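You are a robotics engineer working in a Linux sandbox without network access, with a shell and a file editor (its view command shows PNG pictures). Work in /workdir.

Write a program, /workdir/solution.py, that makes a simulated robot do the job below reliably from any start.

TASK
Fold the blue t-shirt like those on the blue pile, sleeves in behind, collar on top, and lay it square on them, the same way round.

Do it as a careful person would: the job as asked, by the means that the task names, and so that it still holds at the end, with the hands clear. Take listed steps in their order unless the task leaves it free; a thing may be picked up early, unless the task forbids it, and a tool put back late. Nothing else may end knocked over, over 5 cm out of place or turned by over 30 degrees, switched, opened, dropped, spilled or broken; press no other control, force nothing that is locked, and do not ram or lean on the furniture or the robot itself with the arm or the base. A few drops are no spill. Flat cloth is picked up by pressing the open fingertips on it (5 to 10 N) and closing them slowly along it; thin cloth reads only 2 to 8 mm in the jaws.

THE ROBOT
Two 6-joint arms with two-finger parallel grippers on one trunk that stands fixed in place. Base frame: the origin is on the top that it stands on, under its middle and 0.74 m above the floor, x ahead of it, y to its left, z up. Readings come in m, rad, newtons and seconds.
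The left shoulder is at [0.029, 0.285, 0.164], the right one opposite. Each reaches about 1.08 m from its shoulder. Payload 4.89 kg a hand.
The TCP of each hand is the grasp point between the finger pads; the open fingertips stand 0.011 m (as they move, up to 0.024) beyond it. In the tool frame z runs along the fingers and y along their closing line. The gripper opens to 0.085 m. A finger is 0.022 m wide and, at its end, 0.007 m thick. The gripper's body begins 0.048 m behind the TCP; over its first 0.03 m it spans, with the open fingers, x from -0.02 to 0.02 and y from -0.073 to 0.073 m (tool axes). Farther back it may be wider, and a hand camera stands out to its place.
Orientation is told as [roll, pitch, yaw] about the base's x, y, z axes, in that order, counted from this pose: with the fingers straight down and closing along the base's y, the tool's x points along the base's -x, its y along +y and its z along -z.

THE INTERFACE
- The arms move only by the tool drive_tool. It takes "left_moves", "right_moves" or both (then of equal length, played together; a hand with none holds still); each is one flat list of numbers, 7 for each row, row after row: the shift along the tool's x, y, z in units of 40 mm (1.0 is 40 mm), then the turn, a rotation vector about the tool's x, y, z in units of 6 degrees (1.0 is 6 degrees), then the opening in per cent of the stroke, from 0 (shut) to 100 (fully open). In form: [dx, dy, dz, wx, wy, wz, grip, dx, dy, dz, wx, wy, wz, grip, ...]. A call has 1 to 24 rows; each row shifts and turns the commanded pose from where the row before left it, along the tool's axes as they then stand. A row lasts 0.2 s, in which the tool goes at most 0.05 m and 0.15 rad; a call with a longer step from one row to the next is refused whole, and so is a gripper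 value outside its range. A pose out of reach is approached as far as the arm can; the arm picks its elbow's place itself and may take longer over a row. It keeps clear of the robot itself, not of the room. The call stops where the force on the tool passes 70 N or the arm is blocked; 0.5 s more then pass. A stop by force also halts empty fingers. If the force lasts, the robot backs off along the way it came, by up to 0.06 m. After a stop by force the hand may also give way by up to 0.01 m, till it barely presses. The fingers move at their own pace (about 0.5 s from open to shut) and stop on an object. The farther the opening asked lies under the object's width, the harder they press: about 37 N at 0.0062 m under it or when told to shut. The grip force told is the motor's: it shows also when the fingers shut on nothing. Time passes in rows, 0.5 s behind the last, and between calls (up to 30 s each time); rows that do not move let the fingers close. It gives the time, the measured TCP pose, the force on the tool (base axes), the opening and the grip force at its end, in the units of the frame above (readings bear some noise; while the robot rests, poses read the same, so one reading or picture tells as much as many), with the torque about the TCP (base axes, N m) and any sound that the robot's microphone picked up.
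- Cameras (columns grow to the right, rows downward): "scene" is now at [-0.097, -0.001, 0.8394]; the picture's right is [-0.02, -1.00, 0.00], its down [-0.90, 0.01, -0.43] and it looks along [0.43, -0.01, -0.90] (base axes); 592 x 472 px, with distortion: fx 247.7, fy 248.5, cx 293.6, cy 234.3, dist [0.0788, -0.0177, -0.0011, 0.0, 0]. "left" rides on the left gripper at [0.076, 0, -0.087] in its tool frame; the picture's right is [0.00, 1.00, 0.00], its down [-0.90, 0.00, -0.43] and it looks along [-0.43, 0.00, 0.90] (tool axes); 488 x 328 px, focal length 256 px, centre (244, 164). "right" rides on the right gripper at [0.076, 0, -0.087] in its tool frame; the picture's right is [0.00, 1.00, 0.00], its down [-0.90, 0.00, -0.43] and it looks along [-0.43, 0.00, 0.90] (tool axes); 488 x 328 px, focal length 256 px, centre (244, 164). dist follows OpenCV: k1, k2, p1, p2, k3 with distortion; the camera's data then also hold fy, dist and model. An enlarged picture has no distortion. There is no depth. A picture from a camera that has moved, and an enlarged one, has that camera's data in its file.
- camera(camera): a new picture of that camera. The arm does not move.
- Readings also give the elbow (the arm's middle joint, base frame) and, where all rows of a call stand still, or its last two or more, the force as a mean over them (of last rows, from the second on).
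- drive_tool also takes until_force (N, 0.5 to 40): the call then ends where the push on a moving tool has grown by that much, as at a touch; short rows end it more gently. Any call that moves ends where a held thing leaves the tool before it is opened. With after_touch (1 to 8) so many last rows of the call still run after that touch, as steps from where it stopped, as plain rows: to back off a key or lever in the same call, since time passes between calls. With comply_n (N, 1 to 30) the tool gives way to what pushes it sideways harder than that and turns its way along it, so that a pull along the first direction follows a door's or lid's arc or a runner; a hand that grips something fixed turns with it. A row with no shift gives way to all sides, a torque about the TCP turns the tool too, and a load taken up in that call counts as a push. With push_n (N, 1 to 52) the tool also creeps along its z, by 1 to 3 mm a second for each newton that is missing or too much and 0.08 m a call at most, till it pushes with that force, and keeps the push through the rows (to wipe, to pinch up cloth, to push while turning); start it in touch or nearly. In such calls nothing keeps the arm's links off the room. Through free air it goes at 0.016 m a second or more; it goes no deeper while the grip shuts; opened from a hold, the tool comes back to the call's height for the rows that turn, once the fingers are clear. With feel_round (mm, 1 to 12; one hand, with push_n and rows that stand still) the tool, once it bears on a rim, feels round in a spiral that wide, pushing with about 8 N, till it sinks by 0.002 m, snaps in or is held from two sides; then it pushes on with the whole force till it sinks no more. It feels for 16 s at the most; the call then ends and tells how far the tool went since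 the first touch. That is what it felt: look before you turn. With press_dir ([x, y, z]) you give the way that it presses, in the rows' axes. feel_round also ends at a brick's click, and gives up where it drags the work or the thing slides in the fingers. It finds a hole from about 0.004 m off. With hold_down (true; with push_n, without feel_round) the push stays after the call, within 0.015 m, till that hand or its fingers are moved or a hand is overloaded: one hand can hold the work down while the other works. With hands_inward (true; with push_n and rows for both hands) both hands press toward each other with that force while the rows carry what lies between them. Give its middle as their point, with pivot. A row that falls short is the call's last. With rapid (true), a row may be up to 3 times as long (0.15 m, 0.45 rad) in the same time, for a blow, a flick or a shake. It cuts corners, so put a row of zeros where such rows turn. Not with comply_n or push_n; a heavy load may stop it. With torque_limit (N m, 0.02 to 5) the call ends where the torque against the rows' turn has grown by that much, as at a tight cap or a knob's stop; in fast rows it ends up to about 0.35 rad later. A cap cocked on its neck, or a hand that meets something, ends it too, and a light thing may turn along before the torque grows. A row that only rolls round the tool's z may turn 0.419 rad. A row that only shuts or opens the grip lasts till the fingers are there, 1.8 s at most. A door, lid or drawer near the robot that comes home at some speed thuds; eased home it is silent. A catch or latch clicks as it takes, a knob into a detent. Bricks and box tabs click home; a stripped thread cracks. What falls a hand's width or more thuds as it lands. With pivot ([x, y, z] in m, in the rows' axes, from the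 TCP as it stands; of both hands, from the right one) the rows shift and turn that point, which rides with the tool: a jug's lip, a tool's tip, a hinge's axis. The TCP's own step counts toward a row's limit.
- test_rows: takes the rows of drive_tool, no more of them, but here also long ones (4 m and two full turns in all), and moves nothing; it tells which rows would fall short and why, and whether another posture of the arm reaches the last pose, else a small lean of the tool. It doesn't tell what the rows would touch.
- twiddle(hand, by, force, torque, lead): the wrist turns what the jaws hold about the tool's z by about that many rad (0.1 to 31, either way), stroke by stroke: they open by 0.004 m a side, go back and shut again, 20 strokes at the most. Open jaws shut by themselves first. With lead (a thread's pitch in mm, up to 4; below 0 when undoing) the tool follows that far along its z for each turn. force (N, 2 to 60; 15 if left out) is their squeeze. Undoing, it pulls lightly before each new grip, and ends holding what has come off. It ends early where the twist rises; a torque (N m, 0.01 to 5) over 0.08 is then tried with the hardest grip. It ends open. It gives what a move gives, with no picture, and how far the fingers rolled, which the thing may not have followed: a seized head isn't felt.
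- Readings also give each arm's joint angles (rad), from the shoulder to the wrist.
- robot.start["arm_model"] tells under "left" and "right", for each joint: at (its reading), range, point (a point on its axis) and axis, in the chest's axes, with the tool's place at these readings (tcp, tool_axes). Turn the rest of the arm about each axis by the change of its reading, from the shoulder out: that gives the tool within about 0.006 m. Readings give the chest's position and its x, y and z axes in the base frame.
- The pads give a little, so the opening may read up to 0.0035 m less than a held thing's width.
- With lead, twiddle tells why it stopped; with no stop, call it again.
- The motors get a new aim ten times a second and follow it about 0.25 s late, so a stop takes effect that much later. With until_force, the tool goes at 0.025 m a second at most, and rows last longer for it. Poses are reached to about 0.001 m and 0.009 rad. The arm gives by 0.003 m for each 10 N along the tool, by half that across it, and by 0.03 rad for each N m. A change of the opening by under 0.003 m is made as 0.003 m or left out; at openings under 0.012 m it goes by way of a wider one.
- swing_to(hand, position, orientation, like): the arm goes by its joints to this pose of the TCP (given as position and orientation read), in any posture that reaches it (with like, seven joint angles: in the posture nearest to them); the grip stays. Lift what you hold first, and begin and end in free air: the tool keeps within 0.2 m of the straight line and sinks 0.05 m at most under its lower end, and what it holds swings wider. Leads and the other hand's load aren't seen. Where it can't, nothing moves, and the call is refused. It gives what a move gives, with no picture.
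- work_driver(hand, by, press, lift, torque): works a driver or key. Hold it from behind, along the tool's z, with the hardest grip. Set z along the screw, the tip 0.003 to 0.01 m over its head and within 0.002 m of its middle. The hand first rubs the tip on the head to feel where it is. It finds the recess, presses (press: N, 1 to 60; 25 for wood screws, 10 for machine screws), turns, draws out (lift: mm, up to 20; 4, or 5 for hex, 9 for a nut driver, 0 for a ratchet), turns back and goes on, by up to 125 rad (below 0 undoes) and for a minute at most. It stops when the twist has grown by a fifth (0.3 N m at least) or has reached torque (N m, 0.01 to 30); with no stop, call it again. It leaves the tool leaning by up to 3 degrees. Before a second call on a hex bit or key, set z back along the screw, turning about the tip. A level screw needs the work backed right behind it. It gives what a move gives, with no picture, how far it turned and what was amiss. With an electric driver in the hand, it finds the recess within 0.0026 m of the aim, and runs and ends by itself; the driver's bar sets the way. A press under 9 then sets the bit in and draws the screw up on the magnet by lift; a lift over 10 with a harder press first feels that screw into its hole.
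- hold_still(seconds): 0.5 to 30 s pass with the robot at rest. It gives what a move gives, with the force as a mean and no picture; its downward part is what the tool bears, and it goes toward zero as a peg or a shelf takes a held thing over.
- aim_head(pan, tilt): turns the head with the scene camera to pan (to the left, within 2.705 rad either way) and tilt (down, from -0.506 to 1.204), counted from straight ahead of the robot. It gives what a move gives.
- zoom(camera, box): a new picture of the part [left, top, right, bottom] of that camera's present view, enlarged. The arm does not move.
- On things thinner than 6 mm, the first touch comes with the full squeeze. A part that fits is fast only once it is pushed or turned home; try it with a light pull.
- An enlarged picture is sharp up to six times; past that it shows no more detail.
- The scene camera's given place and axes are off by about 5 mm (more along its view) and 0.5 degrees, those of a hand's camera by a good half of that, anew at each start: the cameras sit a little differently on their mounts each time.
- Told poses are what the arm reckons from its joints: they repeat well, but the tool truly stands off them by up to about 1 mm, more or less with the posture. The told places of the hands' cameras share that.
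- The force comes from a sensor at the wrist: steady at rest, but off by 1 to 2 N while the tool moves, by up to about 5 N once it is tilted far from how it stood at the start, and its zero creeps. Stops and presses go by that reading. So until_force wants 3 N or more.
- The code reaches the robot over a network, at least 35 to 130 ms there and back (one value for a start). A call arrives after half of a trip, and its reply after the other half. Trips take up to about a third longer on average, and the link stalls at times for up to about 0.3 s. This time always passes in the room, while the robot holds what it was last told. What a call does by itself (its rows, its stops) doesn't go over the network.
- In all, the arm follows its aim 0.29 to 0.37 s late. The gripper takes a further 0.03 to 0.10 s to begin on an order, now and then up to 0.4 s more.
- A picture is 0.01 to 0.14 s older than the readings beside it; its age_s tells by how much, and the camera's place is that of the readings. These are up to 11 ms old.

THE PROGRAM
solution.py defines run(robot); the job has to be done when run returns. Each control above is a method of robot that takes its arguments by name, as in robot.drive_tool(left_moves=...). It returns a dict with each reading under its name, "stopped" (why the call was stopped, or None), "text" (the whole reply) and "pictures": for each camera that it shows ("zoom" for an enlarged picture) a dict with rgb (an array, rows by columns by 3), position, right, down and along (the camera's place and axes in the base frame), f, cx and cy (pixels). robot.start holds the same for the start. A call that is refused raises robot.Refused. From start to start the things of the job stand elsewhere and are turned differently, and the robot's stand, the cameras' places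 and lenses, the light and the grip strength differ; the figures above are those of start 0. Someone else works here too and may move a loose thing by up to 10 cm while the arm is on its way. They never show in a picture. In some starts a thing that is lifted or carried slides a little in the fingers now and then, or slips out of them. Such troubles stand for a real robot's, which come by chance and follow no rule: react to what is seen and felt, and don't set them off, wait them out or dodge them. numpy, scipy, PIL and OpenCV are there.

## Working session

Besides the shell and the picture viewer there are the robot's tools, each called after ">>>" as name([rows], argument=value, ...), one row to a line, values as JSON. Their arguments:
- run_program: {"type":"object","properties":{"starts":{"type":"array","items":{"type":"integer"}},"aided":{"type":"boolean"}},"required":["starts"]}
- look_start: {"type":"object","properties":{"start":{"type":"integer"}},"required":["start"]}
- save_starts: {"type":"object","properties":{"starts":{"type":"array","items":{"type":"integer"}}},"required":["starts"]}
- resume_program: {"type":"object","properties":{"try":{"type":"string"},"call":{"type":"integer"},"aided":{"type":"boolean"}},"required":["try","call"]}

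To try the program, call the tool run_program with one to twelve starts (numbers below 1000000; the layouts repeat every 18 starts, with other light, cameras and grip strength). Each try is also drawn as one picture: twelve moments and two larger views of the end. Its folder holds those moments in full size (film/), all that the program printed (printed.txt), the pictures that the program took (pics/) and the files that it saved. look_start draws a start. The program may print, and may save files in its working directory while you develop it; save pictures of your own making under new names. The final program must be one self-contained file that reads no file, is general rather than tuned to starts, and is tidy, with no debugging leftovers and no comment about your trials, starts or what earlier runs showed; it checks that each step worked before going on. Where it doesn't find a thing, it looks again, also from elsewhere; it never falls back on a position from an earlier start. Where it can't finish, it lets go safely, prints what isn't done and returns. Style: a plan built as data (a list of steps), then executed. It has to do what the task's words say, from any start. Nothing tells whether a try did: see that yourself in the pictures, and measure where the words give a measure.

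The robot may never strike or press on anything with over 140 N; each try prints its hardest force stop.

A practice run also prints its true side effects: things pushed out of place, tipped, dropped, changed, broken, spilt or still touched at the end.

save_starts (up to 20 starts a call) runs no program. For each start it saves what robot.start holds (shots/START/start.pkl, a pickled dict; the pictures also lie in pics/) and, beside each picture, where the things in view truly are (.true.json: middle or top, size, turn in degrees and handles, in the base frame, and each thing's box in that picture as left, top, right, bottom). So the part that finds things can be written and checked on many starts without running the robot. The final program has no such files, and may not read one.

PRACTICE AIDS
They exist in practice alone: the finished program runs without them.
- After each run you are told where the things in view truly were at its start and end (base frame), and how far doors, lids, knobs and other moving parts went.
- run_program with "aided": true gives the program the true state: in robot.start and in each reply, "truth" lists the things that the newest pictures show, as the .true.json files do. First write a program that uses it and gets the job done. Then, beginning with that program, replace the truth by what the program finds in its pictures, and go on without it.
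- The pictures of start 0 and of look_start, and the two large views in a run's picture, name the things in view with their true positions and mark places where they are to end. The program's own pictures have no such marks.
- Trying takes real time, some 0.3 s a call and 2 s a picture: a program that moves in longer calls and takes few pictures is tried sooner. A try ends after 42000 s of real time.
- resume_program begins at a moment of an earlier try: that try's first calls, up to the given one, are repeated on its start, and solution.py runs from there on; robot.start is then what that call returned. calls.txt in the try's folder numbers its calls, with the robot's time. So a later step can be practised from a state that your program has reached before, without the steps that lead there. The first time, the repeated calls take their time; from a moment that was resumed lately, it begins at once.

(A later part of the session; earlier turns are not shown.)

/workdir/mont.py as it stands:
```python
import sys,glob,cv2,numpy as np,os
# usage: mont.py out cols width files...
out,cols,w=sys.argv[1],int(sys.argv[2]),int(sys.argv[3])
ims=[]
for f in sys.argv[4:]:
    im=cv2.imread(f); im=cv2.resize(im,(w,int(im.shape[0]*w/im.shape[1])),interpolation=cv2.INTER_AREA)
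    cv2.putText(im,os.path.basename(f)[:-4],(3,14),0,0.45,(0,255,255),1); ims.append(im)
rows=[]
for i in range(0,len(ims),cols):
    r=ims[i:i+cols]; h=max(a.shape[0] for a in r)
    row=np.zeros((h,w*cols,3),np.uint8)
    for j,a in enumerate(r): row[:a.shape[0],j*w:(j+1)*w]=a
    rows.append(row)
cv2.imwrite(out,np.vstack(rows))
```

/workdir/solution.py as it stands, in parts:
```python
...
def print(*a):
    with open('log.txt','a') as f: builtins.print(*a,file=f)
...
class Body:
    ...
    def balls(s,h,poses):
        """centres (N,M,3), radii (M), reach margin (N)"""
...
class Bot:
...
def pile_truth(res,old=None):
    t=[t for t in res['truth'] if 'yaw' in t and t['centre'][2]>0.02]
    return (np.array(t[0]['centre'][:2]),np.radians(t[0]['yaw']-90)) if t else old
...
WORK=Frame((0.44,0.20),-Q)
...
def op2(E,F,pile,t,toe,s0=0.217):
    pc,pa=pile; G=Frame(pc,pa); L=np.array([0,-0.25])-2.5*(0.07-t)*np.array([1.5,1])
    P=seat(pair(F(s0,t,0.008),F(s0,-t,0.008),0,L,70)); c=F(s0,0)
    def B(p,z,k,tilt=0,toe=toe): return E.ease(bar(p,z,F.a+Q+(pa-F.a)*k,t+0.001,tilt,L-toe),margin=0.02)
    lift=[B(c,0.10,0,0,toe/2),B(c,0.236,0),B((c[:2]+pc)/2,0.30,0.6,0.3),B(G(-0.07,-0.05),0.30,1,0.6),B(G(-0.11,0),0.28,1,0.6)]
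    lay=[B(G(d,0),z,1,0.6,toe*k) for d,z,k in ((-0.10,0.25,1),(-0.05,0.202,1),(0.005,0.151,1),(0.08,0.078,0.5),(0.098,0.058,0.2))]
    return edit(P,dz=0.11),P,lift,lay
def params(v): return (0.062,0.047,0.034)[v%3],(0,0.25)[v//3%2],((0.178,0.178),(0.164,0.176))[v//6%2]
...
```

View /workdir/my/m.png

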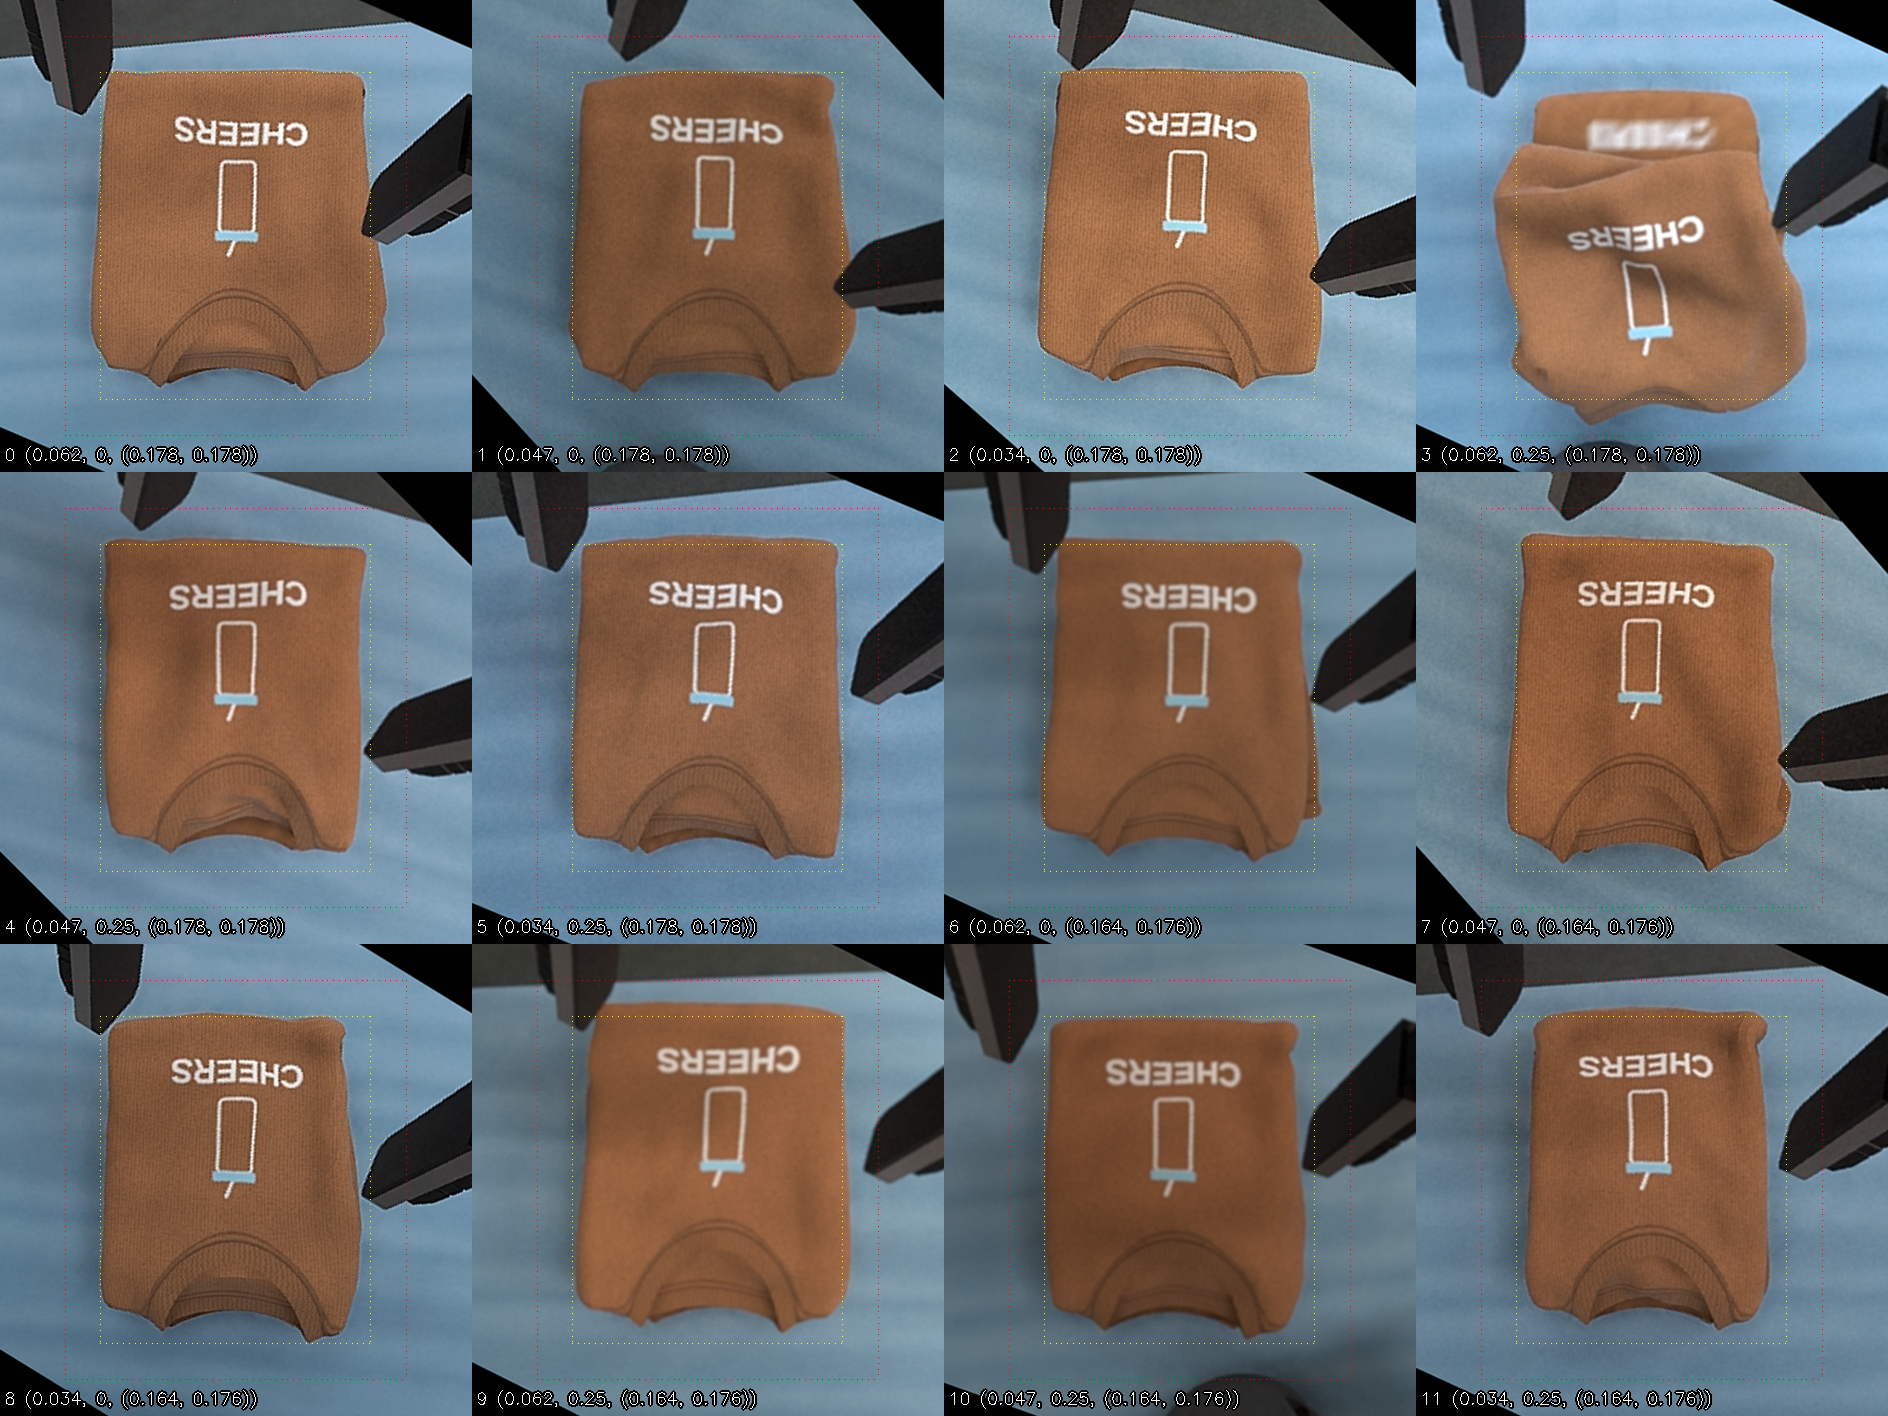

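```bash
cd /workdir && sed -i 's/cv2.remap(pic\[.rgb.\],/cv2.remap(np.ascontiguousarray(pic["rgb"][:,:,::-1]),/' ev.py; cut -c1-220 runs/009_start3/log.txt; cut -c1-200 runs/009_start3/calls.txt | tail -14; ls runs/009_start3/film
```

```text
wall 14:19:05 3
   T start [[0.538, -0.19, 0.002], [0.495, 0.141, 0.002], [0.141, 0.182, 0.003], [0.205, -0.319, 0.003]] neck [0.086, -0.08, 0.002] top 0.009 [([0.305, 0.371], 86.0)]
variant (0.062, 0.25, (0.178, 0.178))
   T hover1 [[0.538, -0.19, 0.002], [0.495, 0.141, 0.002], [0.141, 0.182, 0.003], [0.205, -0.319, 0.003]] neck [0.086, -0.08, 0.002] top 0.009 [([0.305, 0.371], 86.0)]
pinch1 lean 0.5 t=16.2 (439) | [0.091, 0.011, 0.004] F[0, 2, 10] g3.1 | [0.49, 0.064, 0.0] F[-2, -1, 7] g4.4
hang t=20.8 (612) | [0.566, 0.184, 0.368] F[-2, -2, 1] g2.9 | [0.564, -0.222, 0.369] F[0, 0, 0] g2.3
   T hang [[0.574, -0.233, 0.118], [0.575, -0.236, 0.313], [0.583, 0.106, 0.215], [0.557, 0.107, 0.035]] neck [0.572, 0.199, 0.283] top 0.379 []
laid t=26.9 (888) | [0.525, 0.183, 0.015] F[-1, -2, 0] g2.9 | [0.525, -0.221, 0.016] F[0, 0, 0] g2.3
   T strip [[0.44, -0.23, 0.002], [0.483, -0.234, 0.002], [0.386, 0.104, 0.01], [0.521, 0.109, 0.001]] neck [0.444, 0.197, 0.002] top 0.024 [([0.305, 0.371], 86.0)]
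   T hover2 [[0.44, -0.23, 0.002], [0.483, -0.234, 0.002], [0.386, 0.104, 0.01], [0.521, 0.109, 0.001]] neck [0.444, 0.197, 0.002] top 0.024 [([0.305, 0.371], 86.0)]
pinch2 t=43.8 (1574) | [0.515, -0.018, 0.002] F[1, -1, 8] g6.8 | [0.394, -0.021, 0.004] F[1, -2, 7] g8.1
carry t=47.5 (1737) | [0.418, 0.224, 0.3] F[-1, -1, -2] g6.5 | [0.341, 0.126, 0.299] F[1, 0, 0] g6.8
   T carry [[0.383, 0.142, 0.105], [0.428, 0.196, 0.103], [0.344, 0.145, 0.171], [0.411, 0.178, 0.142]] neck [0.365, 0.189, 0.1] top 0.323 [([0.305, 0.371], 86.0)]
  EXTRA [('the left upper arm leant on something, up to 6 N', '')]
  EXTRA [('right hand out of reach, approached as far as the arm can', 'row 1 (row 1: the arm would meet the other arm; short by 0.012 m and 0.0 rad)'), ('the left upper arm leant on something, up to 6 N', '')]
laid t=51.1 (1934) | [0.205, 0.442, 0.265] F[0, 0, 0] g6.5 | [0.191, 0.316, 0.277] F[4, 1, 4] g6.8
  EXTRA [('the left upper arm leant on something, up to 6 N', '')]
   T end [[0.245, 0.332, 0.043], [0.229, 0.423, 0.045], [0.23, 0.343, 0.067], [0.236, 0.388, 0.044]] neck [0.205, 0.364, 0.043] top 0.105 [([0.305, 0.371], 86.0)]
end t=57.5 (2076) | [0.326, 0.392, 0.22] F[-1, 0, 0] g85.3 | [0.42, 0.05, 0.13] F[1, 1, 0] g85.3
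20 34.2 s zoom
21 35.5 s drive_tool
22 43.8 s drive_tool
23 47.5 s drive_tool
24 47.5 s camera
25 47.6 s camera
26 47.7 s zoom
27 50.1 s drive_tool
28 51.1 s drive_tool
29 54.4 s drive_tool
30 57.5 s drive_tool
31 57.6 s camera
32 57.7 s camera
33 57.7 s zoom
00_0s.png
01_6s.png
02_16s.png
03_16s.png
04_24s.png
05_30s.png
06_36s.png
07_44s.png
08_50s.png
09_50s.png
10_58s.png
11_58s.png
```

View /workdir/runs/009_start3/film.png

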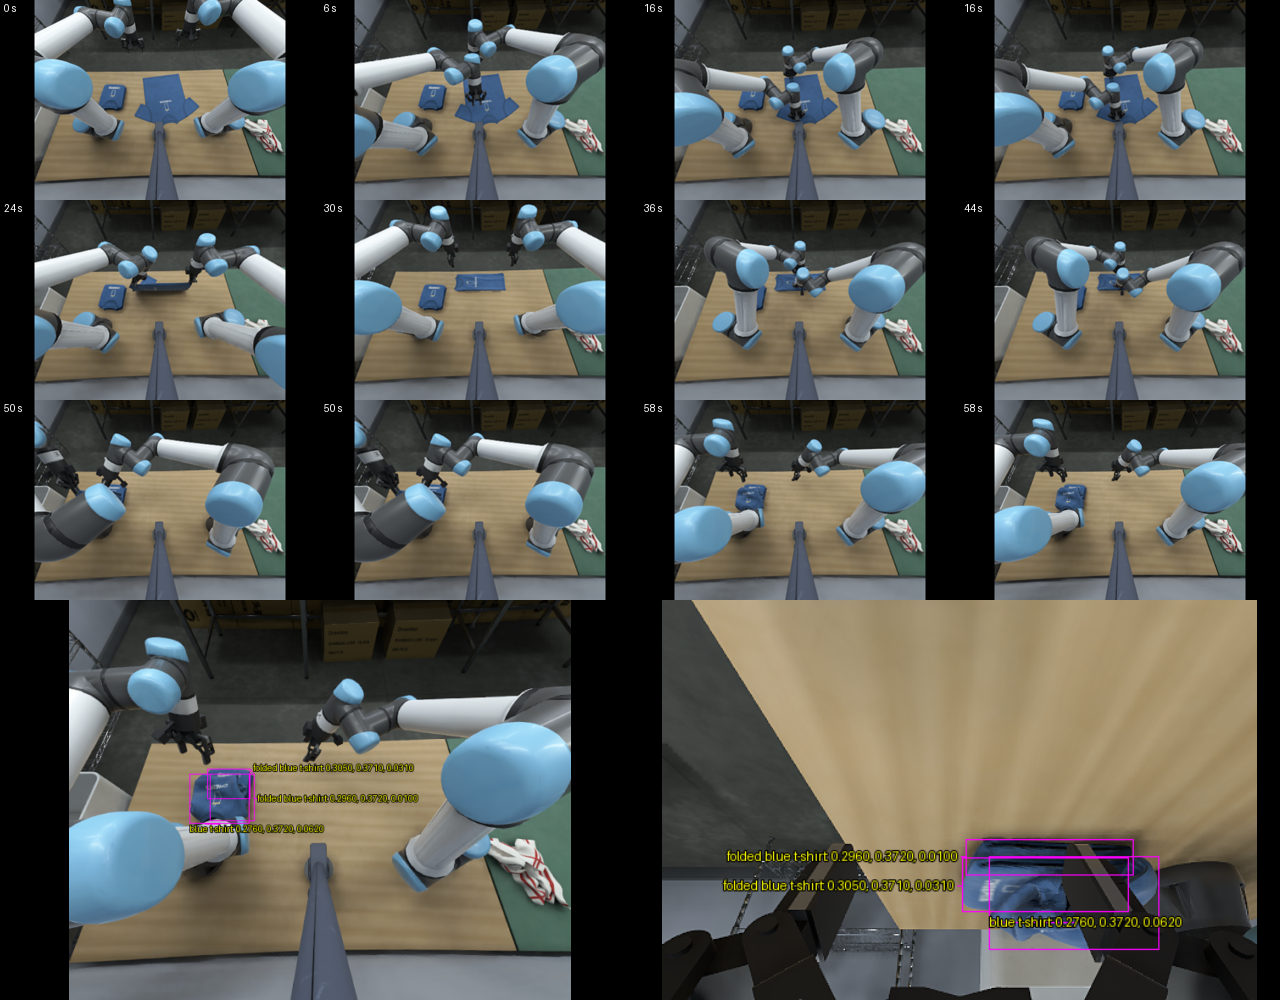

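```bash
cd /workdir && cat > k4.py <<'E'
import json,pickle,numpy as np,sys
src=open('solution.py').read().split('\n',3)[3]; exec(src)
names=sum([[n]*k for n,k in (('base',2),('sh',4),('up',10),('el',4),('fore',9),('w1',4),('w2',3),('w3',5),('body',3),('fing',3),('cam',2))],[])
for i in (3,10,1,8,6):
    d=pickle.load(open(f'shots/{i}/start.pkl','rb')); res={'truth':json.load(open(f'shots/{i}/pics/000_scene.true.json'))['things']}
    class R: start=d
    b=Bot(R); E=b.body; t,toe,w=params(i); pile=pile_truth(res)
    hover,P,lift,lay=op2(E,WORK,pile,t,toe)
    print(i)
    for w in lift[3:]+lay[:2]:
        C,r,_=E.balls('left',w['left']); O,ro,_=E.balls('right',w['right']); D=np.linalg.norm(C[0][:,None]-O[0][None],axis=-1)-r[:,None]-ro
        a,c=np.unravel_index(D.argmin(),D.shape); print('  ',np.round(w['right'][:6],2),names[a],C[0,a].round(3),names[c],O[0,c].round(3),D.min().round(3),'wall',(C[0,:,0]-r).min().round(3))
E
python k4.py; ls runs/009_start3/pics; python mont.py my/m.png 2 900 runs/009_start3/film/08_50s.png runs/009_start3/film/07_44s.png
```

```text
3
   [ 0.23  0.26  0.3   1.5   0.6  -0.52] up [0.095 0.281 0.25 ] fing [0.234 0.256 0.31 ] 0.087 wall -0.152
   [ 0.19  0.32  0.28  1.5   0.6  -0.52] up [0.12  0.288 0.247] fing [0.197 0.308 0.29 ] 0.024 wall -0.151
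   [ 0.2   0.32  0.25  1.5   0.6  -0.52] up [0.135 0.302 0.206] fing [0.207 0.308 0.26 ] 0.024 wall -0.146
   [ 0.25  0.31  0.2   1.5   0.6  -0.52] sh [0.151 0.291 0.164] fing [0.257 0.304 0.212] 0.043 wall -0.107
10
   [ 0.21  0.36  0.3   1.41  0.6  -0.56] up [0.095 0.269 0.339] body [0.219 0.308 0.388] 0.06 wall -0.125
   [ 0.18  0.41  0.28  1.41  0.6  -0.36] up [0.121 0.275 0.337] cam [0.211 0.292 0.349] 0.02 wall -0.109
   [ 0.19  0.41  0.25  1.41  0.8  -0.46] up [0.132 0.29  0.295] cam [0.224 0.282 0.3  ] 0.02 wall -0.105
   [ 0.24  0.41  0.2   1.41  0.6  -0.56] sh [0.168 0.305 0.164] cam [0.254 0.271 0.25 ] 0.045 wall -0.076
1
   [ 0.28  0.35  0.3   1.9   0.5  -0.31] w3 [0.323 0.48  0.418] w3 [0.358 0.332 0.42 ] 0.071 wall -0.129
   [ 0.23  0.39  0.28  1.9   0.5  -0.31] up [0.14  0.298 0.246] fing [0.235 0.384 0.292] 0.07 wall -0.131
   [ 0.24  0.39  0.25  1.9   0.6  -0.31] sh [0.182 0.32  0.164] fing [0.246 0.388 0.261] 0.059 wall -0.127
   [ 0.28  0.41  0.2   1.9   0.5  -0.31] w3 [0.326 0.534 0.32 ] w3 [0.361 0.386 0.322] 0.071 wall -0.094
8
   [ 0.28  0.29  0.3   1.62  0.6  -0.34] fing [0.286 0.366 0.311] fing [0.289 0.289 0.311] 0.051 wall -0.129
   [ 0.24  0.34  0.28  1.62  0.6  -0.34] fing [0.243 0.413 0.291] fing [0.247 0.337 0.291] 0.051 wall -0.157
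   [ 0.25  0.34  0.25  1.62  0.6  -0.34] fing [0.253 0.414 0.261] fing [0.257 0.338 0.261] 0.051 wall -0.147
   [ 0.3   0.34  0.2   1.62  0.6  -0.34] fing [0.303 0.417 0.213] fing [0.307 0.34  0.213] 0.051 wall -0.093
6
   [ 0.3   0.26  0.3   1.5   0.6  -0.27] w3 [0.389 0.386 0.419] w3 [0.375 0.218 0.415] 0.087 wall -0.098
   [ 0.26  0.31  0.28  1.5   0.6  -0.27] w3 [0.353 0.439 0.399] w3 [0.338 0.271 0.395] 0.087 wall -0.13
   [ 0.27  0.31  0.25  1.5   0.6  -0.27] w3 [0.363 0.438 0.369] w3 [0.348 0.27  0.365] 0.087 wall -0.118
   [ 0.32  0.31  0.2   1.5   0.6  -0.27] w3 [0.413 0.435 0.321] w3 [0.398 0.267 0.317] 0.087 wall -0.059
000_left.json
000_left.png
000_right.json
000_right.png
000_scene.json
000_scene.png
001_zoom.json
001_zoom.png
005_left.json
005_left.png
006_right.json
006_right.png
007_zoom.json
007_zoom.png
012_zoom.json
012_zoom.png
018_left.json
018_left.png
019_right.json
019_right.png
020_zoom.json
020_zoom.png
022_left.json
022_left.png
023_right.json
023_right.png
024_zoom.json
024_zoom.png
030_left.json
030_left.png
031_right.json
031_right.png
032_zoom.json
032_zoom.png
039_left.json
039_left.png
040_right.json
040_right.png
041_zoom.json
041_zoom.png
```

View /workdir/my/m.png

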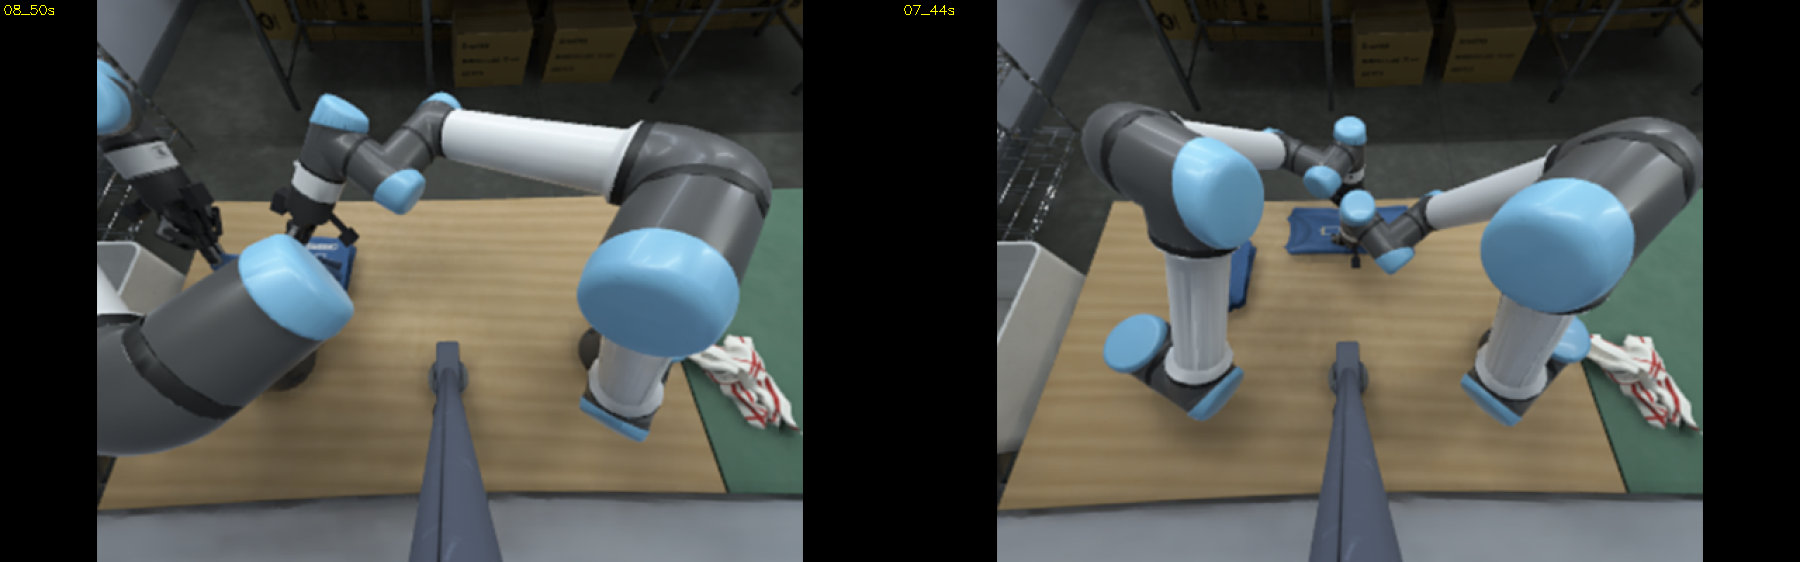

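>>> save_starts(starts=[900,901,902,903,904,905,906,907,908,909,910,911,912,913,914,915,916,917,918,919])

```text
shots/900: start.pkl, pics/000_scene.true.json, pics/000_right.true.json, pics/000_left.true.json
shots/901: start.pkl, pics/000_scene.true.json, pics/000_right.true.json, pics/000_left.true.json
shots/902: start.pkl, pics/000_scene.true.json, pics/000_right.true.json, pics/000_left.true.json
shots/903: start.pkl, pics/000_scene.true.json, pics/000_right.true.json, pics/000_left.true.json
shots/904: start.pkl, pics/000_scene.true.json, pics/000_right.true.json, pics/000_left.true.json
shots/905: start.pkl, pics/000_scene.true.json, pics/000_right.true.json, pics/000_left.true.json
shots/906: start.pkl, pics/000_scene.true.json, pics/000_right.true.json, pics/000_left.true.json
shots/907: start.pkl, pics/000_scene.true.json, pics/000_right.true.json, pics/000_left.true.json
shots/908: start.pkl, pics/000_scene.true.json, pics/000_right.true.json, pics/000_left.true.json
shots/909: start.pkl, pics/000_scene.true.json, pics/000_right.true.json, pics/000_left.true.json
shots/910: start.pkl, pics/000_scene.true.json, pics/000_right.true.json, pics/000_left.true.json
shots/911: start.pkl, pics/000_scene.true.json, pics/000_right.true.json, pics/000_left.true.json
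shots/912: start.pkl, pics/000_scene.true.json, pics/000_right.true.json, pics/000_left.true.json
shots/913: start.pkl, pics/000_scene.true.json, pics/000_right.true.json, pics/000_left.true.json
shots/914: start.pkl, pics/000_scene.true.json, pics/000_right.true.json, pics/000_left.true.json
shots/915: start.pkl, pics/000_scene.true.json, pics/000_right.true.json, pics/000_left.true.json
shots/916: start.pkl, pics/000_scene.true.json, pics/000_right.true.json, pics/000_left.true.json
shots/917: start.pkl, pics/000_scene.true.json, pics/000_right.true.json, pics/000_left.true.json
shots/918: start.pkl, pics/000_scene.true.json, pics/000_right.true.json, pics/000_left.true.json
shots/919: start.pkl, pics/000_scene.true.json, pics/000_right.true.json, pics/000_left.true.json
```

```bash
cd /workdir && python mont.py my/m.png 6 320 $(./P 009 zoom 6 0 1 2 3 4 5 6 7 8 9 10 11) $(./P 009 left 5 0 1 2 3 4 5 6 7 8 9 10 11) $(./P 009 zoom 4 0 1 2 3 7 10) $(./P 009 left 2 0 3 8) $(./P 009 right 2 0 3 8) $(./P 009 left 3 0 1 8) $(./P 009 left 4 0) $(./P 009 right 3 0) $(./P 009 right 4 0)
```

```text
(no output)
```

View /workdir/my/m.png

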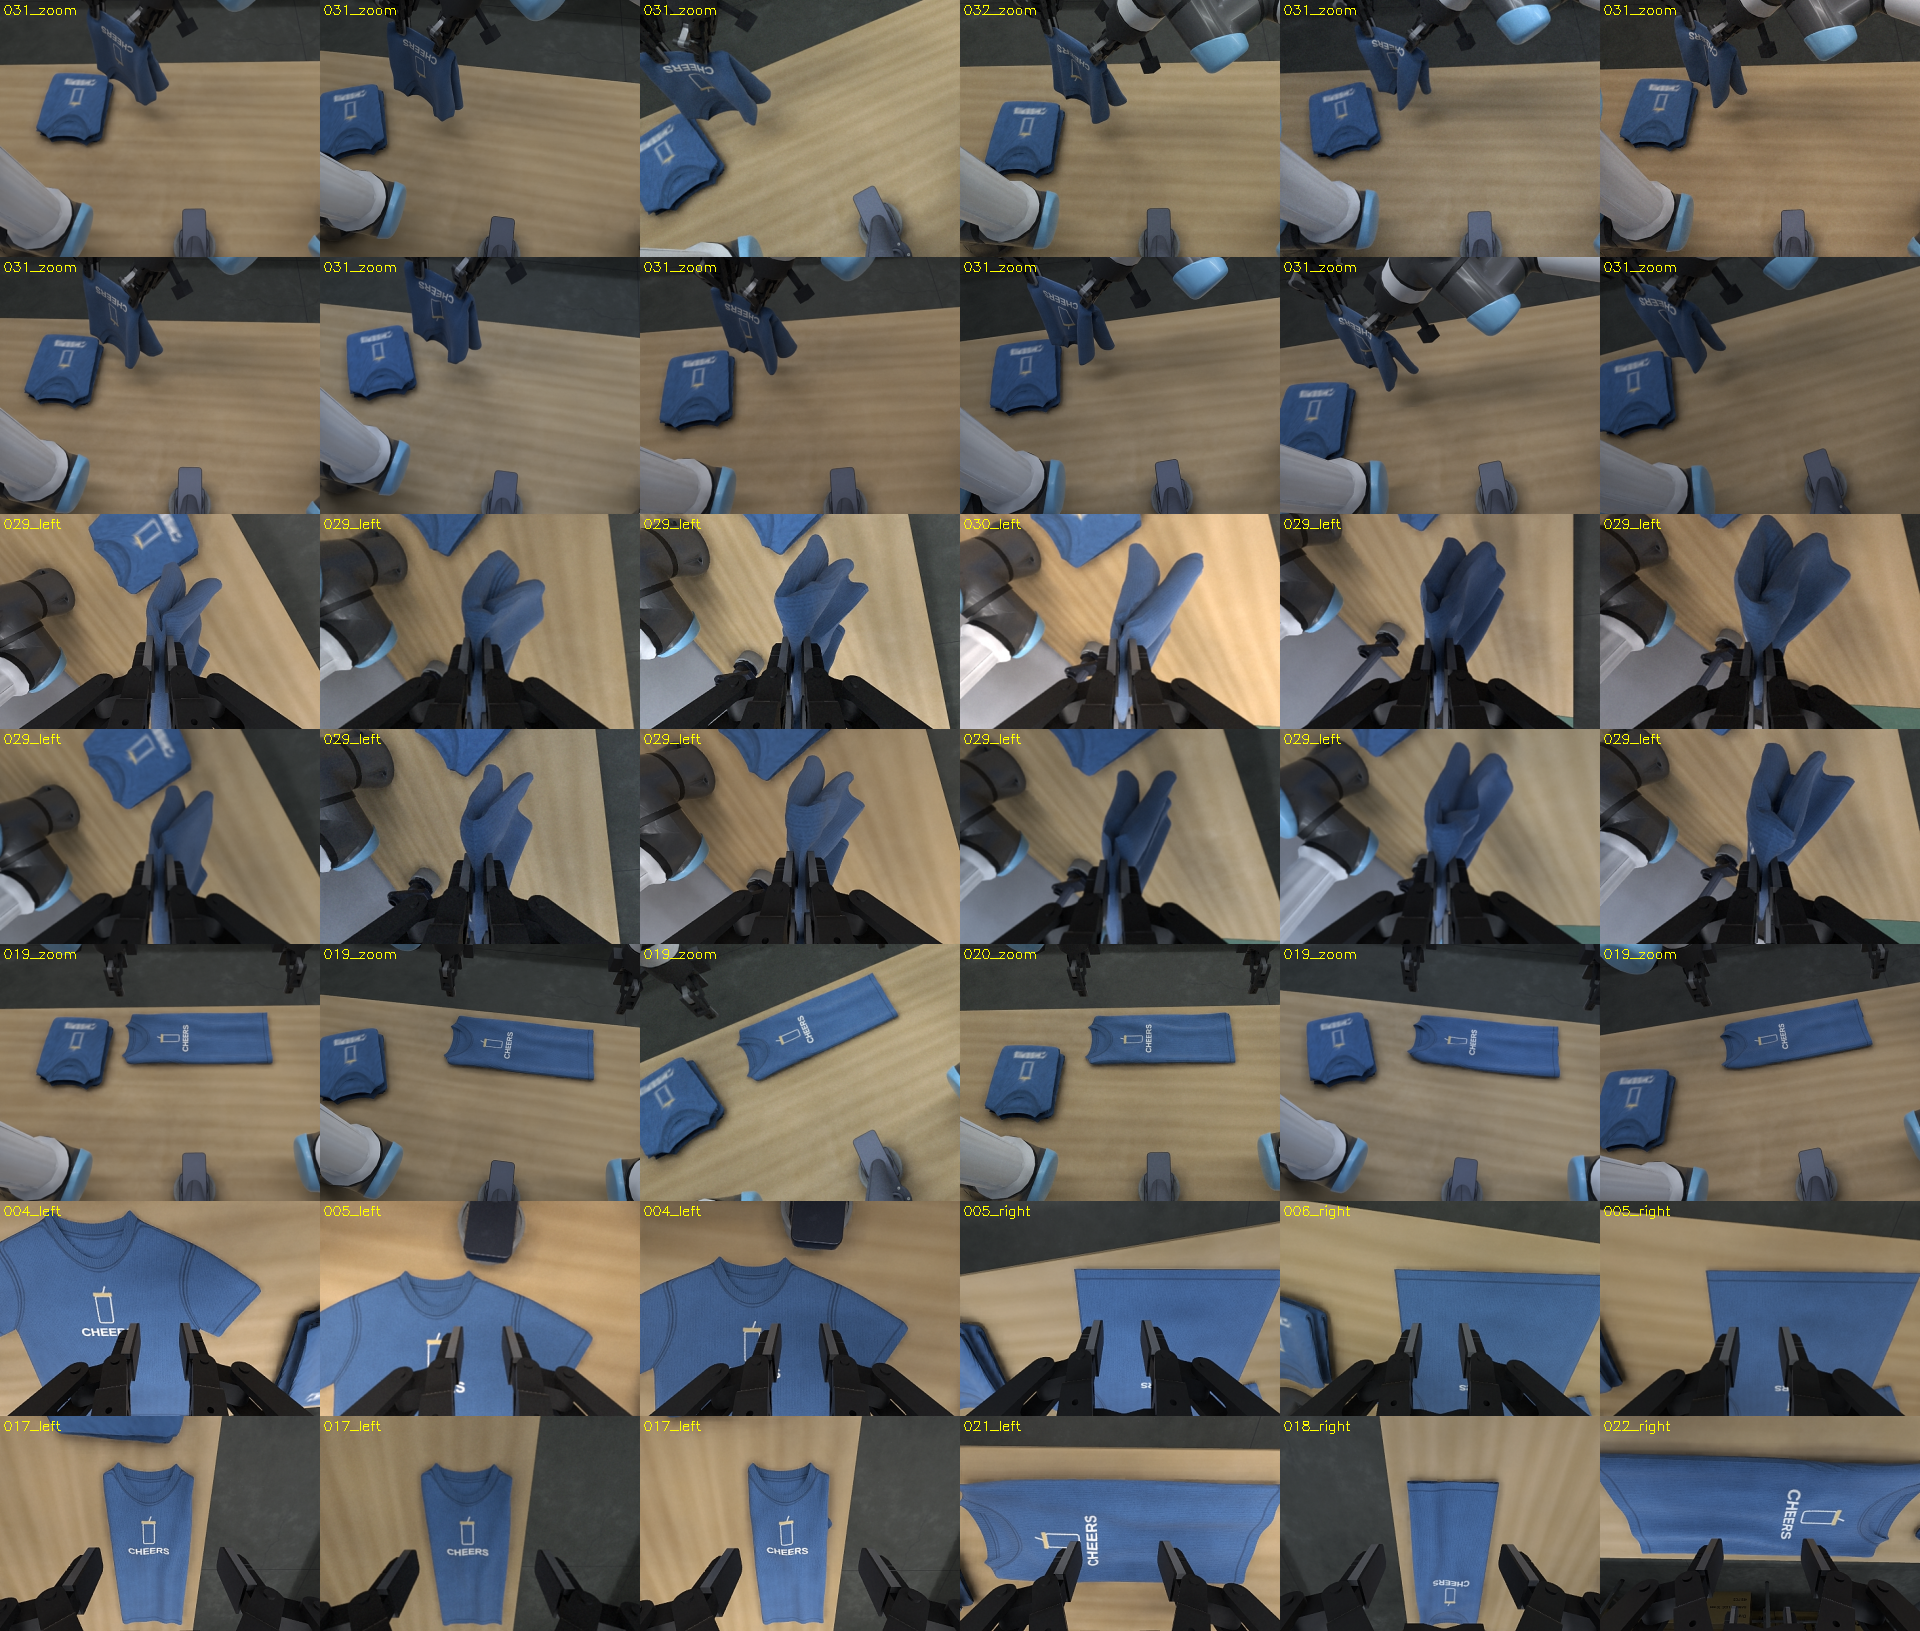

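```bash
cd /workdir && cat > col.py <<'E'
import glob,cv2,numpy as np
out={}
fs=sorted(glob.glob('shots/*/pics/000_*.png'))+sorted(glob.glob('runs/009*/pics/*t.png'))
for f in fs:
    im=cv2.blur(cv2.imread(f),(3,3)).astype(float); B,G,R=im[...,0],im[...,1],im[...,2]
    b=(B-R)/(B+R+20); cam=f.split('_')[-1][:-4]
    c=b[(b>0.2)&(G/np.maximum(B,1)<0.72)]; w=b[b<-0.1]; g=b[(abs(b)<0.12)&(B+R<150)]
    if len(c)>1500 and len(w)>1500: out.setdefault(cam,[]).append([*np.percentile(c,[10,50,90]),*np.percentile(w,[10,50,90]),np.median(g)])
for k,v in out.items():
    v=np.array(v); print(k,len(v)); print(np.round([v.min(0),np.median(v,0),v.max(0)],2))
import pickle
d=pickle.load(open('shots/900/start.pkl','rb')); print([k for k in d]); print({k:(v if k!='rgb' else v.shape) for k,v in d['pictures']['scene'].items()}); print(d['arm_model']['left'])
for i in list(range(18))+list(range(900,920)):
    d=pickle.load(open(f'shots/{i}/start.pkl','rb')); s=d['pictures']['scene']
    print(i,d['left_position'],d['right_position'],d['head pan, tilt'],np.round(s['position'],3),s['rgb'].shape,round(s['f']),d['pictures']['left']['rgb'].shape,round(d['pictures']['left']['f']),np.round(np.array(d['arm_model']['left']['point'][0])+d['chest position'],3))
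E
python col.py
```

```text
left 103
[[ 0.23  0.28  0.3  -0.25 -0.23 -0.22 -0.05]
 [ 0.32  0.34  0.36 -0.18 -0.17 -0.15  0.02]
 [ 0.39  0.4   0.42 -0.13 -0.11 -0.1   0.1 ]]
scene 38
[[ 0.29  0.3   0.32 -0.27 -0.21 -0.18 -0.02]
 [ 0.33  0.35  0.36 -0.21 -0.16 -0.14  0.03]
 [ 0.36  0.38  0.4  -0.15 -0.13 -0.11  0.06]]
right 99
[[ 0.24  0.27  0.3  -0.29 -0.22 -0.21 -0.04]
 [ 0.31  0.34  0.35 -0.18 -0.16 -0.14  0.02]
 [ 0.38  0.42  0.43 -0.11 -0.1  -0.1   0.11]]
['stopped', 'text', 't', 'left_position', 'left_orientation', 'left_ft_force', 'left_ft_torque', 'left_finger_gap', 'left_grasp_force', 'left_joint angles', 'left_elbow', 'right_position', 'right_orientation', 'right_ft_force', 'right_ft_torque', 'right_finger_gap', 'right_grasp_force', 'right_joint angles', 'right_elbow', 'chest position', 'chest axes', 'head pan, tilt', 'pictures', 'arm_model']
{'position': array([-0.0977, -0.0089,  0.8393]), 'right': array([-0.142 , -0.9899,  0.    ]), 'down': array([-0.8933,  0.1282, -0.4309]), 'along': array([ 0.4265, -0.0612, -0.9024]), 'f': 276.5, 'cx': 293.6, 'cy': 234.3, 'fy': 277.5, 'dist': array([ 0.0788, -0.0177, -0.0011,  0.    ,  0.    ]), 'model': 'radial', 'age_s': 0.039, 'rgb': (472, 592, 3)}
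{'at': [0.19897, 0.03665, 0.0, 1.65213, 1.68896, 1.57045, 0.19967], 'range': [[-2.96706, 2.96706], [-1.65806, 1.95477], [0.0, 0.0], [0.03491, 2.86234], [-1.15192, 4.76475], [-2.96706, 2.96706], [-3.05433, 3.05433]], 'point': [[0.06, 0.42, 0.0], [0.0327, 0.2847, 0.0], [0.0327, 0.2847, 0.0], [0.0739, 0.4101, 0.4247], [0.4555, 0.3331, 0.3786], [0.4304, 0.2086, 0.3786], [0.5284, 0.1888, 0.2786]], 'axis': [[0.0, 0.0, -1.0], [0.1976, 0.9803, 0.0], [0.0, 0.0, 0.0], [0.1976, 0.9803, 0.0], [-0.1976, -0.9803, 0.0], [0.9803, -0.1976, 0.0001], [-0.0001, 0.0004, 1.0]], 'slides': [False, False, False, False, False, False, False], 'tcp': [0.5285, 0.1888, 0.1366], 'tool_axes': [[-1.0, -0.0007, -0.0001], [-0.0007, 1.0, -0.0004], [0.0001, -0.0004, -1.0]]}
0 [0.5336, 0.1742, 0.2484] [0.658, -0.2549, 0.2618] [-0.016, 1.124] [-0.097 -0.001  0.839] (472, 592, 3) 248 (328, 488, 3) 256 [0.06  0.42  0.164]
1 [0.5131, 0.3683, 0.2412] [0.5396, -0.1546, 0.2833] [0.133, 1.112] [-0.097  0.008  0.84 ] (472, 592, 3) 267 (328, 488, 3) 256 [0.06  0.42  0.164]
2 [0.5485, 0.2627, 0.2407] [0.5511, -0.3117, 0.3056] [-0.506, 1.096] [-0.103 -0.032  0.841] (472, 592, 3) 212 (328, 488, 3) 256 [0.06  0.42  0.164]
3 [0.5379, 0.1595, 0.2621] [0.5303, -0.1812, 0.3177] [-0.024, 1.14] [-0.098 -0.002  0.838] (472, 592, 3) 261 (328, 488, 3) 256 [0.06  0.42  0.164]
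4 [0.538, 0.1594, 0.3216] [0.637, -0.2551, 0.2985] [-0.047, 1.086] [-0.094 -0.003  0.842] (472, 592, 3) 258 (328, 488, 3) 256 [0.06  0.42  0.164]
5 [0.5132, 0.2272, 0.2345] [0.5277, -0.1903, 0.3087] [-0.026, 1.134] [-0.098 -0.002  0.839] (472, 592, 3) 248 (328, 488, 3) 256 [0.06  0.42  0.164]
6 [0.5134, 0.2263, 0.3328] [0.6236, -0.2638, 0.3367] [0.017, 1.129] [-0.098  0.001  0.839] (472, 592, 3) 255 (328, 488, 3) 256 [0.06  0.42  0.164]
7 [0.6301, 0.231, 0.2842] [0.5056, -0.2428, 0.2853] [0.138, 1.201] [-0.103  0.008  0.835] (472, 592, 3) 236 (328, 488, 3) 256 [0.06  0.42  0.164]
8 [0.6506, 0.292, 0.3157] [0.5309, -0.1814, 0.2904] [-0.098, 1.002] [-0.089 -0.007  0.848] (472, 592, 3) 213 (328, 488, 3) 256 [0.06  0.42  0.164]
9 [0.6764, 0.2896, 0.2797] [0.5531, -0.2289, 0.2559] [-0.171, 1.134] [-0.099 -0.011  0.839] (472, 592, 3) 260 (328, 488, 3) 256 [0.06  0.42  0.164]
10 [0.5073, 0.344, 0.2628] [0.6475, -0.2111, 0.2672] [-0.213, 1.134] [-0.099 -0.013  0.839] (472, 592, 3) 219 (328, 488, 3) 256 [0.06  0.42  0.164]
11 [0.6342, 0.2373, 0.2954] [0.6225, -0.2146, 0.2623] [-0.34, 1.201] [-0.106 -0.019  0.835] (472, 592, 3) 237 (328, 488, 3) 256 [0.06  0.42  0.164]
12 [0.5812, 0.2161, 0.3056] [0.5917, -0.2072, 0.2799] [0.199, 1.201] [-0.104  0.011  0.835] (472, 592, 3) 288 (328, 488, 3) 256 [0.06  0.42  0.164]
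13 [0.5298, 0.1848, 0.2853] [0.5755, -0.2772, 0.2547] [0.052, 1.126] [-0.097  0.003  0.839] (472, 592, 3) 217 (328, 488, 3) 256 [0.06  0.42  0.164]
14 [0.5056, 0.243, 0.3086] [0.5312, -0.1819, 0.3317] [-0.166, 1.129] [-0.098 -0.01   0.839] (472, 592, 3) 234 (328, 488, 3) 256 [0.06  0.42  0.164]
15 [0.5379, 0.1595, 0.3412] [0.4937, -0.2662, 0.2956] [-0.246, 1.178] [-0.103 -0.014  0.836] (472, 592, 3) 263 (328, 488, 3) 256 [0.06  0.42  0.164]
16 [0.5384, 0.1585, 0.3139] [0.6185, -0.3165, 0.2685] [-0.045, 1.127] [-0.097 -0.003  0.839] (472, 592, 3) 237 (328, 488, 3) 256 [0.06  0.42  0.164]
17 [0.5841, 0.2236, 0.2441] [0.5555, -0.2755, 0.2518] [-0.237, 1.082] [-0.096 -0.016  0.842] (472, 592, 3) 232 (328, 488, 3) 256 [0.06  0.42  0.164]
900 [0.5286, 0.1887, 0.3005] [0.4986, -0.2566, 0.3008] [-0.143, 1.126] [-0.098 -0.009  0.839] (472, 592, 3) 276 (328, 488, 3) 256 [0.06  0.42  0.164]
901 [0.5096, 0.3116, 0.3298] [0.5533, -0.095, 0.2346] [0.22, 1.147] [-0.1    0.013  0.838] (472, 592, 3) 289 (328, 488, 3) 256 [0.06  0.42  0.164]
902 [0.6027, 0.2351, 0.2819] [0.5291, -0.2796, 0.333] [-0.152, 1.096] [-0.095 -0.01   0.839] (472, 592, 3) 241 (328, 488, 3) 256 [0.06  0.42  0.164]
903 [0.521, 0.2085, 0.3207] [0.6433, -0.2965, 0.2988] [-0.056, 1.141] [-0.098 -0.003  0.838] (472, 592, 3) 227 (328, 488, 3) 256 [0.06  0.42  0.164]
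904 [0.5586, 0.2076, 0.2462] [0.5074, -0.2399, 0.2894] [-0.161, 1.143] [-0.099 -0.01   0.838] (472, 592, 3) 234 (328, 488, 3) 256 [0.06  0.42  0.164]
905 [0.626, 0.2465, 0.2879] [0.5223, -0.2045, 0.2635] [-0.147, 1.082] [-0.095 -0.01   0.842] (472, 592, 3) 234 (328, 488, 3) 256 [0.06  0.42  0.164]
906 [0.5237, 0.202, 0.3273] [0.5634, -0.2023, 0.2839] [0.082, 1.14] [-0.098  0.005  0.838] (472, 592, 3) 255 (328, 488, 3) 256 [0.06  0.42  0.164]
907 [0.5853, 0.303, 0.247] [0.6363, -0.2273, 0.2995] [-0.239, 1.173] [-0.102 -0.014  0.836] (472, 592, 3) 277 (328, 488, 3) 256 [0.06  0.42  0.164]
908 [0.5853, 0.2906, 0.3173] [0.6927, -0.3462, 0.2471] [-0.087, 1.154] [-0.1   -0.005  0.838] (472, 592, 3) 212 (328, 488, 3) 256 [0.06  0.42  0.164]
909 [0.5614, 0.2304, 0.2325] [0.5608, -0.2465, 0.3162] [-0.009, 1.143] [-0.098 -0.     0.838] (472, 592, 3) 213 (328, 488, 3) 256 [0.06  0.42  0.164]
910 [0.5447, 0.2807, 0.2901] [0.5472, -0.1236, 0.3233] [-0.171, 1.159] [-0.1   -0.01   0.837] (472, 592, 3) 251 (328, 488, 3) 256 [0.06  0.42  0.164]
911 [0.6858, 0.2506, 0.2418] [0.6659, -0.3513, 0.2687] [-0.318, 1.068] [-0.096 -0.021  0.843] (472, 592, 3) 243 (328, 488, 3) 256 [0.06  0.42  0.164]
912 [0.5183, 0.2146, 0.3013] [0.5578, -0.2386, 0.312] [-0.051, 1.127] [-0.097 -0.003  0.839] (472, 592, 3) 257 (328, 488, 3) 256 [0.06  0.42  0.164]
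913 [0.6489, 0.2734, 0.3009] [0.5719, -0.2501, 0.2872] [-0.11, 1.084] [-0.094 -0.007  0.842] (472, 592, 3) 248 (328, 488, 3) 256 [0.06  0.42  0.164]
914 [0.5624, 0.2646, 0.3364] [0.4919, -0.2688, 0.3173] [-0.353, 1.152] [-0.103 -0.021  0.838] (472, 592, 3) 218 (328, 488, 3) 256 [0.06  0.42  0.164]
915 [0.5896, 0.2398, 0.2574] [0.5332, -0.1765, 0.2372] [-0.288, 1.201] [-0.105 -0.016  0.835] (472, 592, 3) 267 (328, 488, 3) 256 [0.06  0.42  0.164]
916 [0.5866, 0.2094, 0.2816] [0.5206, -0.2089, 0.2749] [-0.208, 1.101] [-0.097 -0.013  0.841] (472, 592, 3) 234 (328, 488, 3) 256 [0.06  0.42  0.164]
917 [0.5731, 0.2776, 0.275] [0.6258, -0.3093, 0.3318] [-0.4, 1.201] [-0.107 -0.022  0.835] (472, 592, 3) 212 (328, 488, 3) 256 [0.06  0.42  0.164]
918 [0.6429, 0.2717, 0.2966] [0.6163, -0.2158, 0.2427] [0.164, 1.054] [-0.093  0.011  0.844] (472, 592, 3) 233 (328, 488, 3) 256 [0.06  0.42  0.164]
919 [0.5038, 0.2466, 0.3289] [0.5265, -0.1934, 0.2926] [0.321, 1.19] [-0.105  0.018  0.835] (472, 592, 3) 273 (328, 488, 3) 256 [0.06  0.42  0.164]
```

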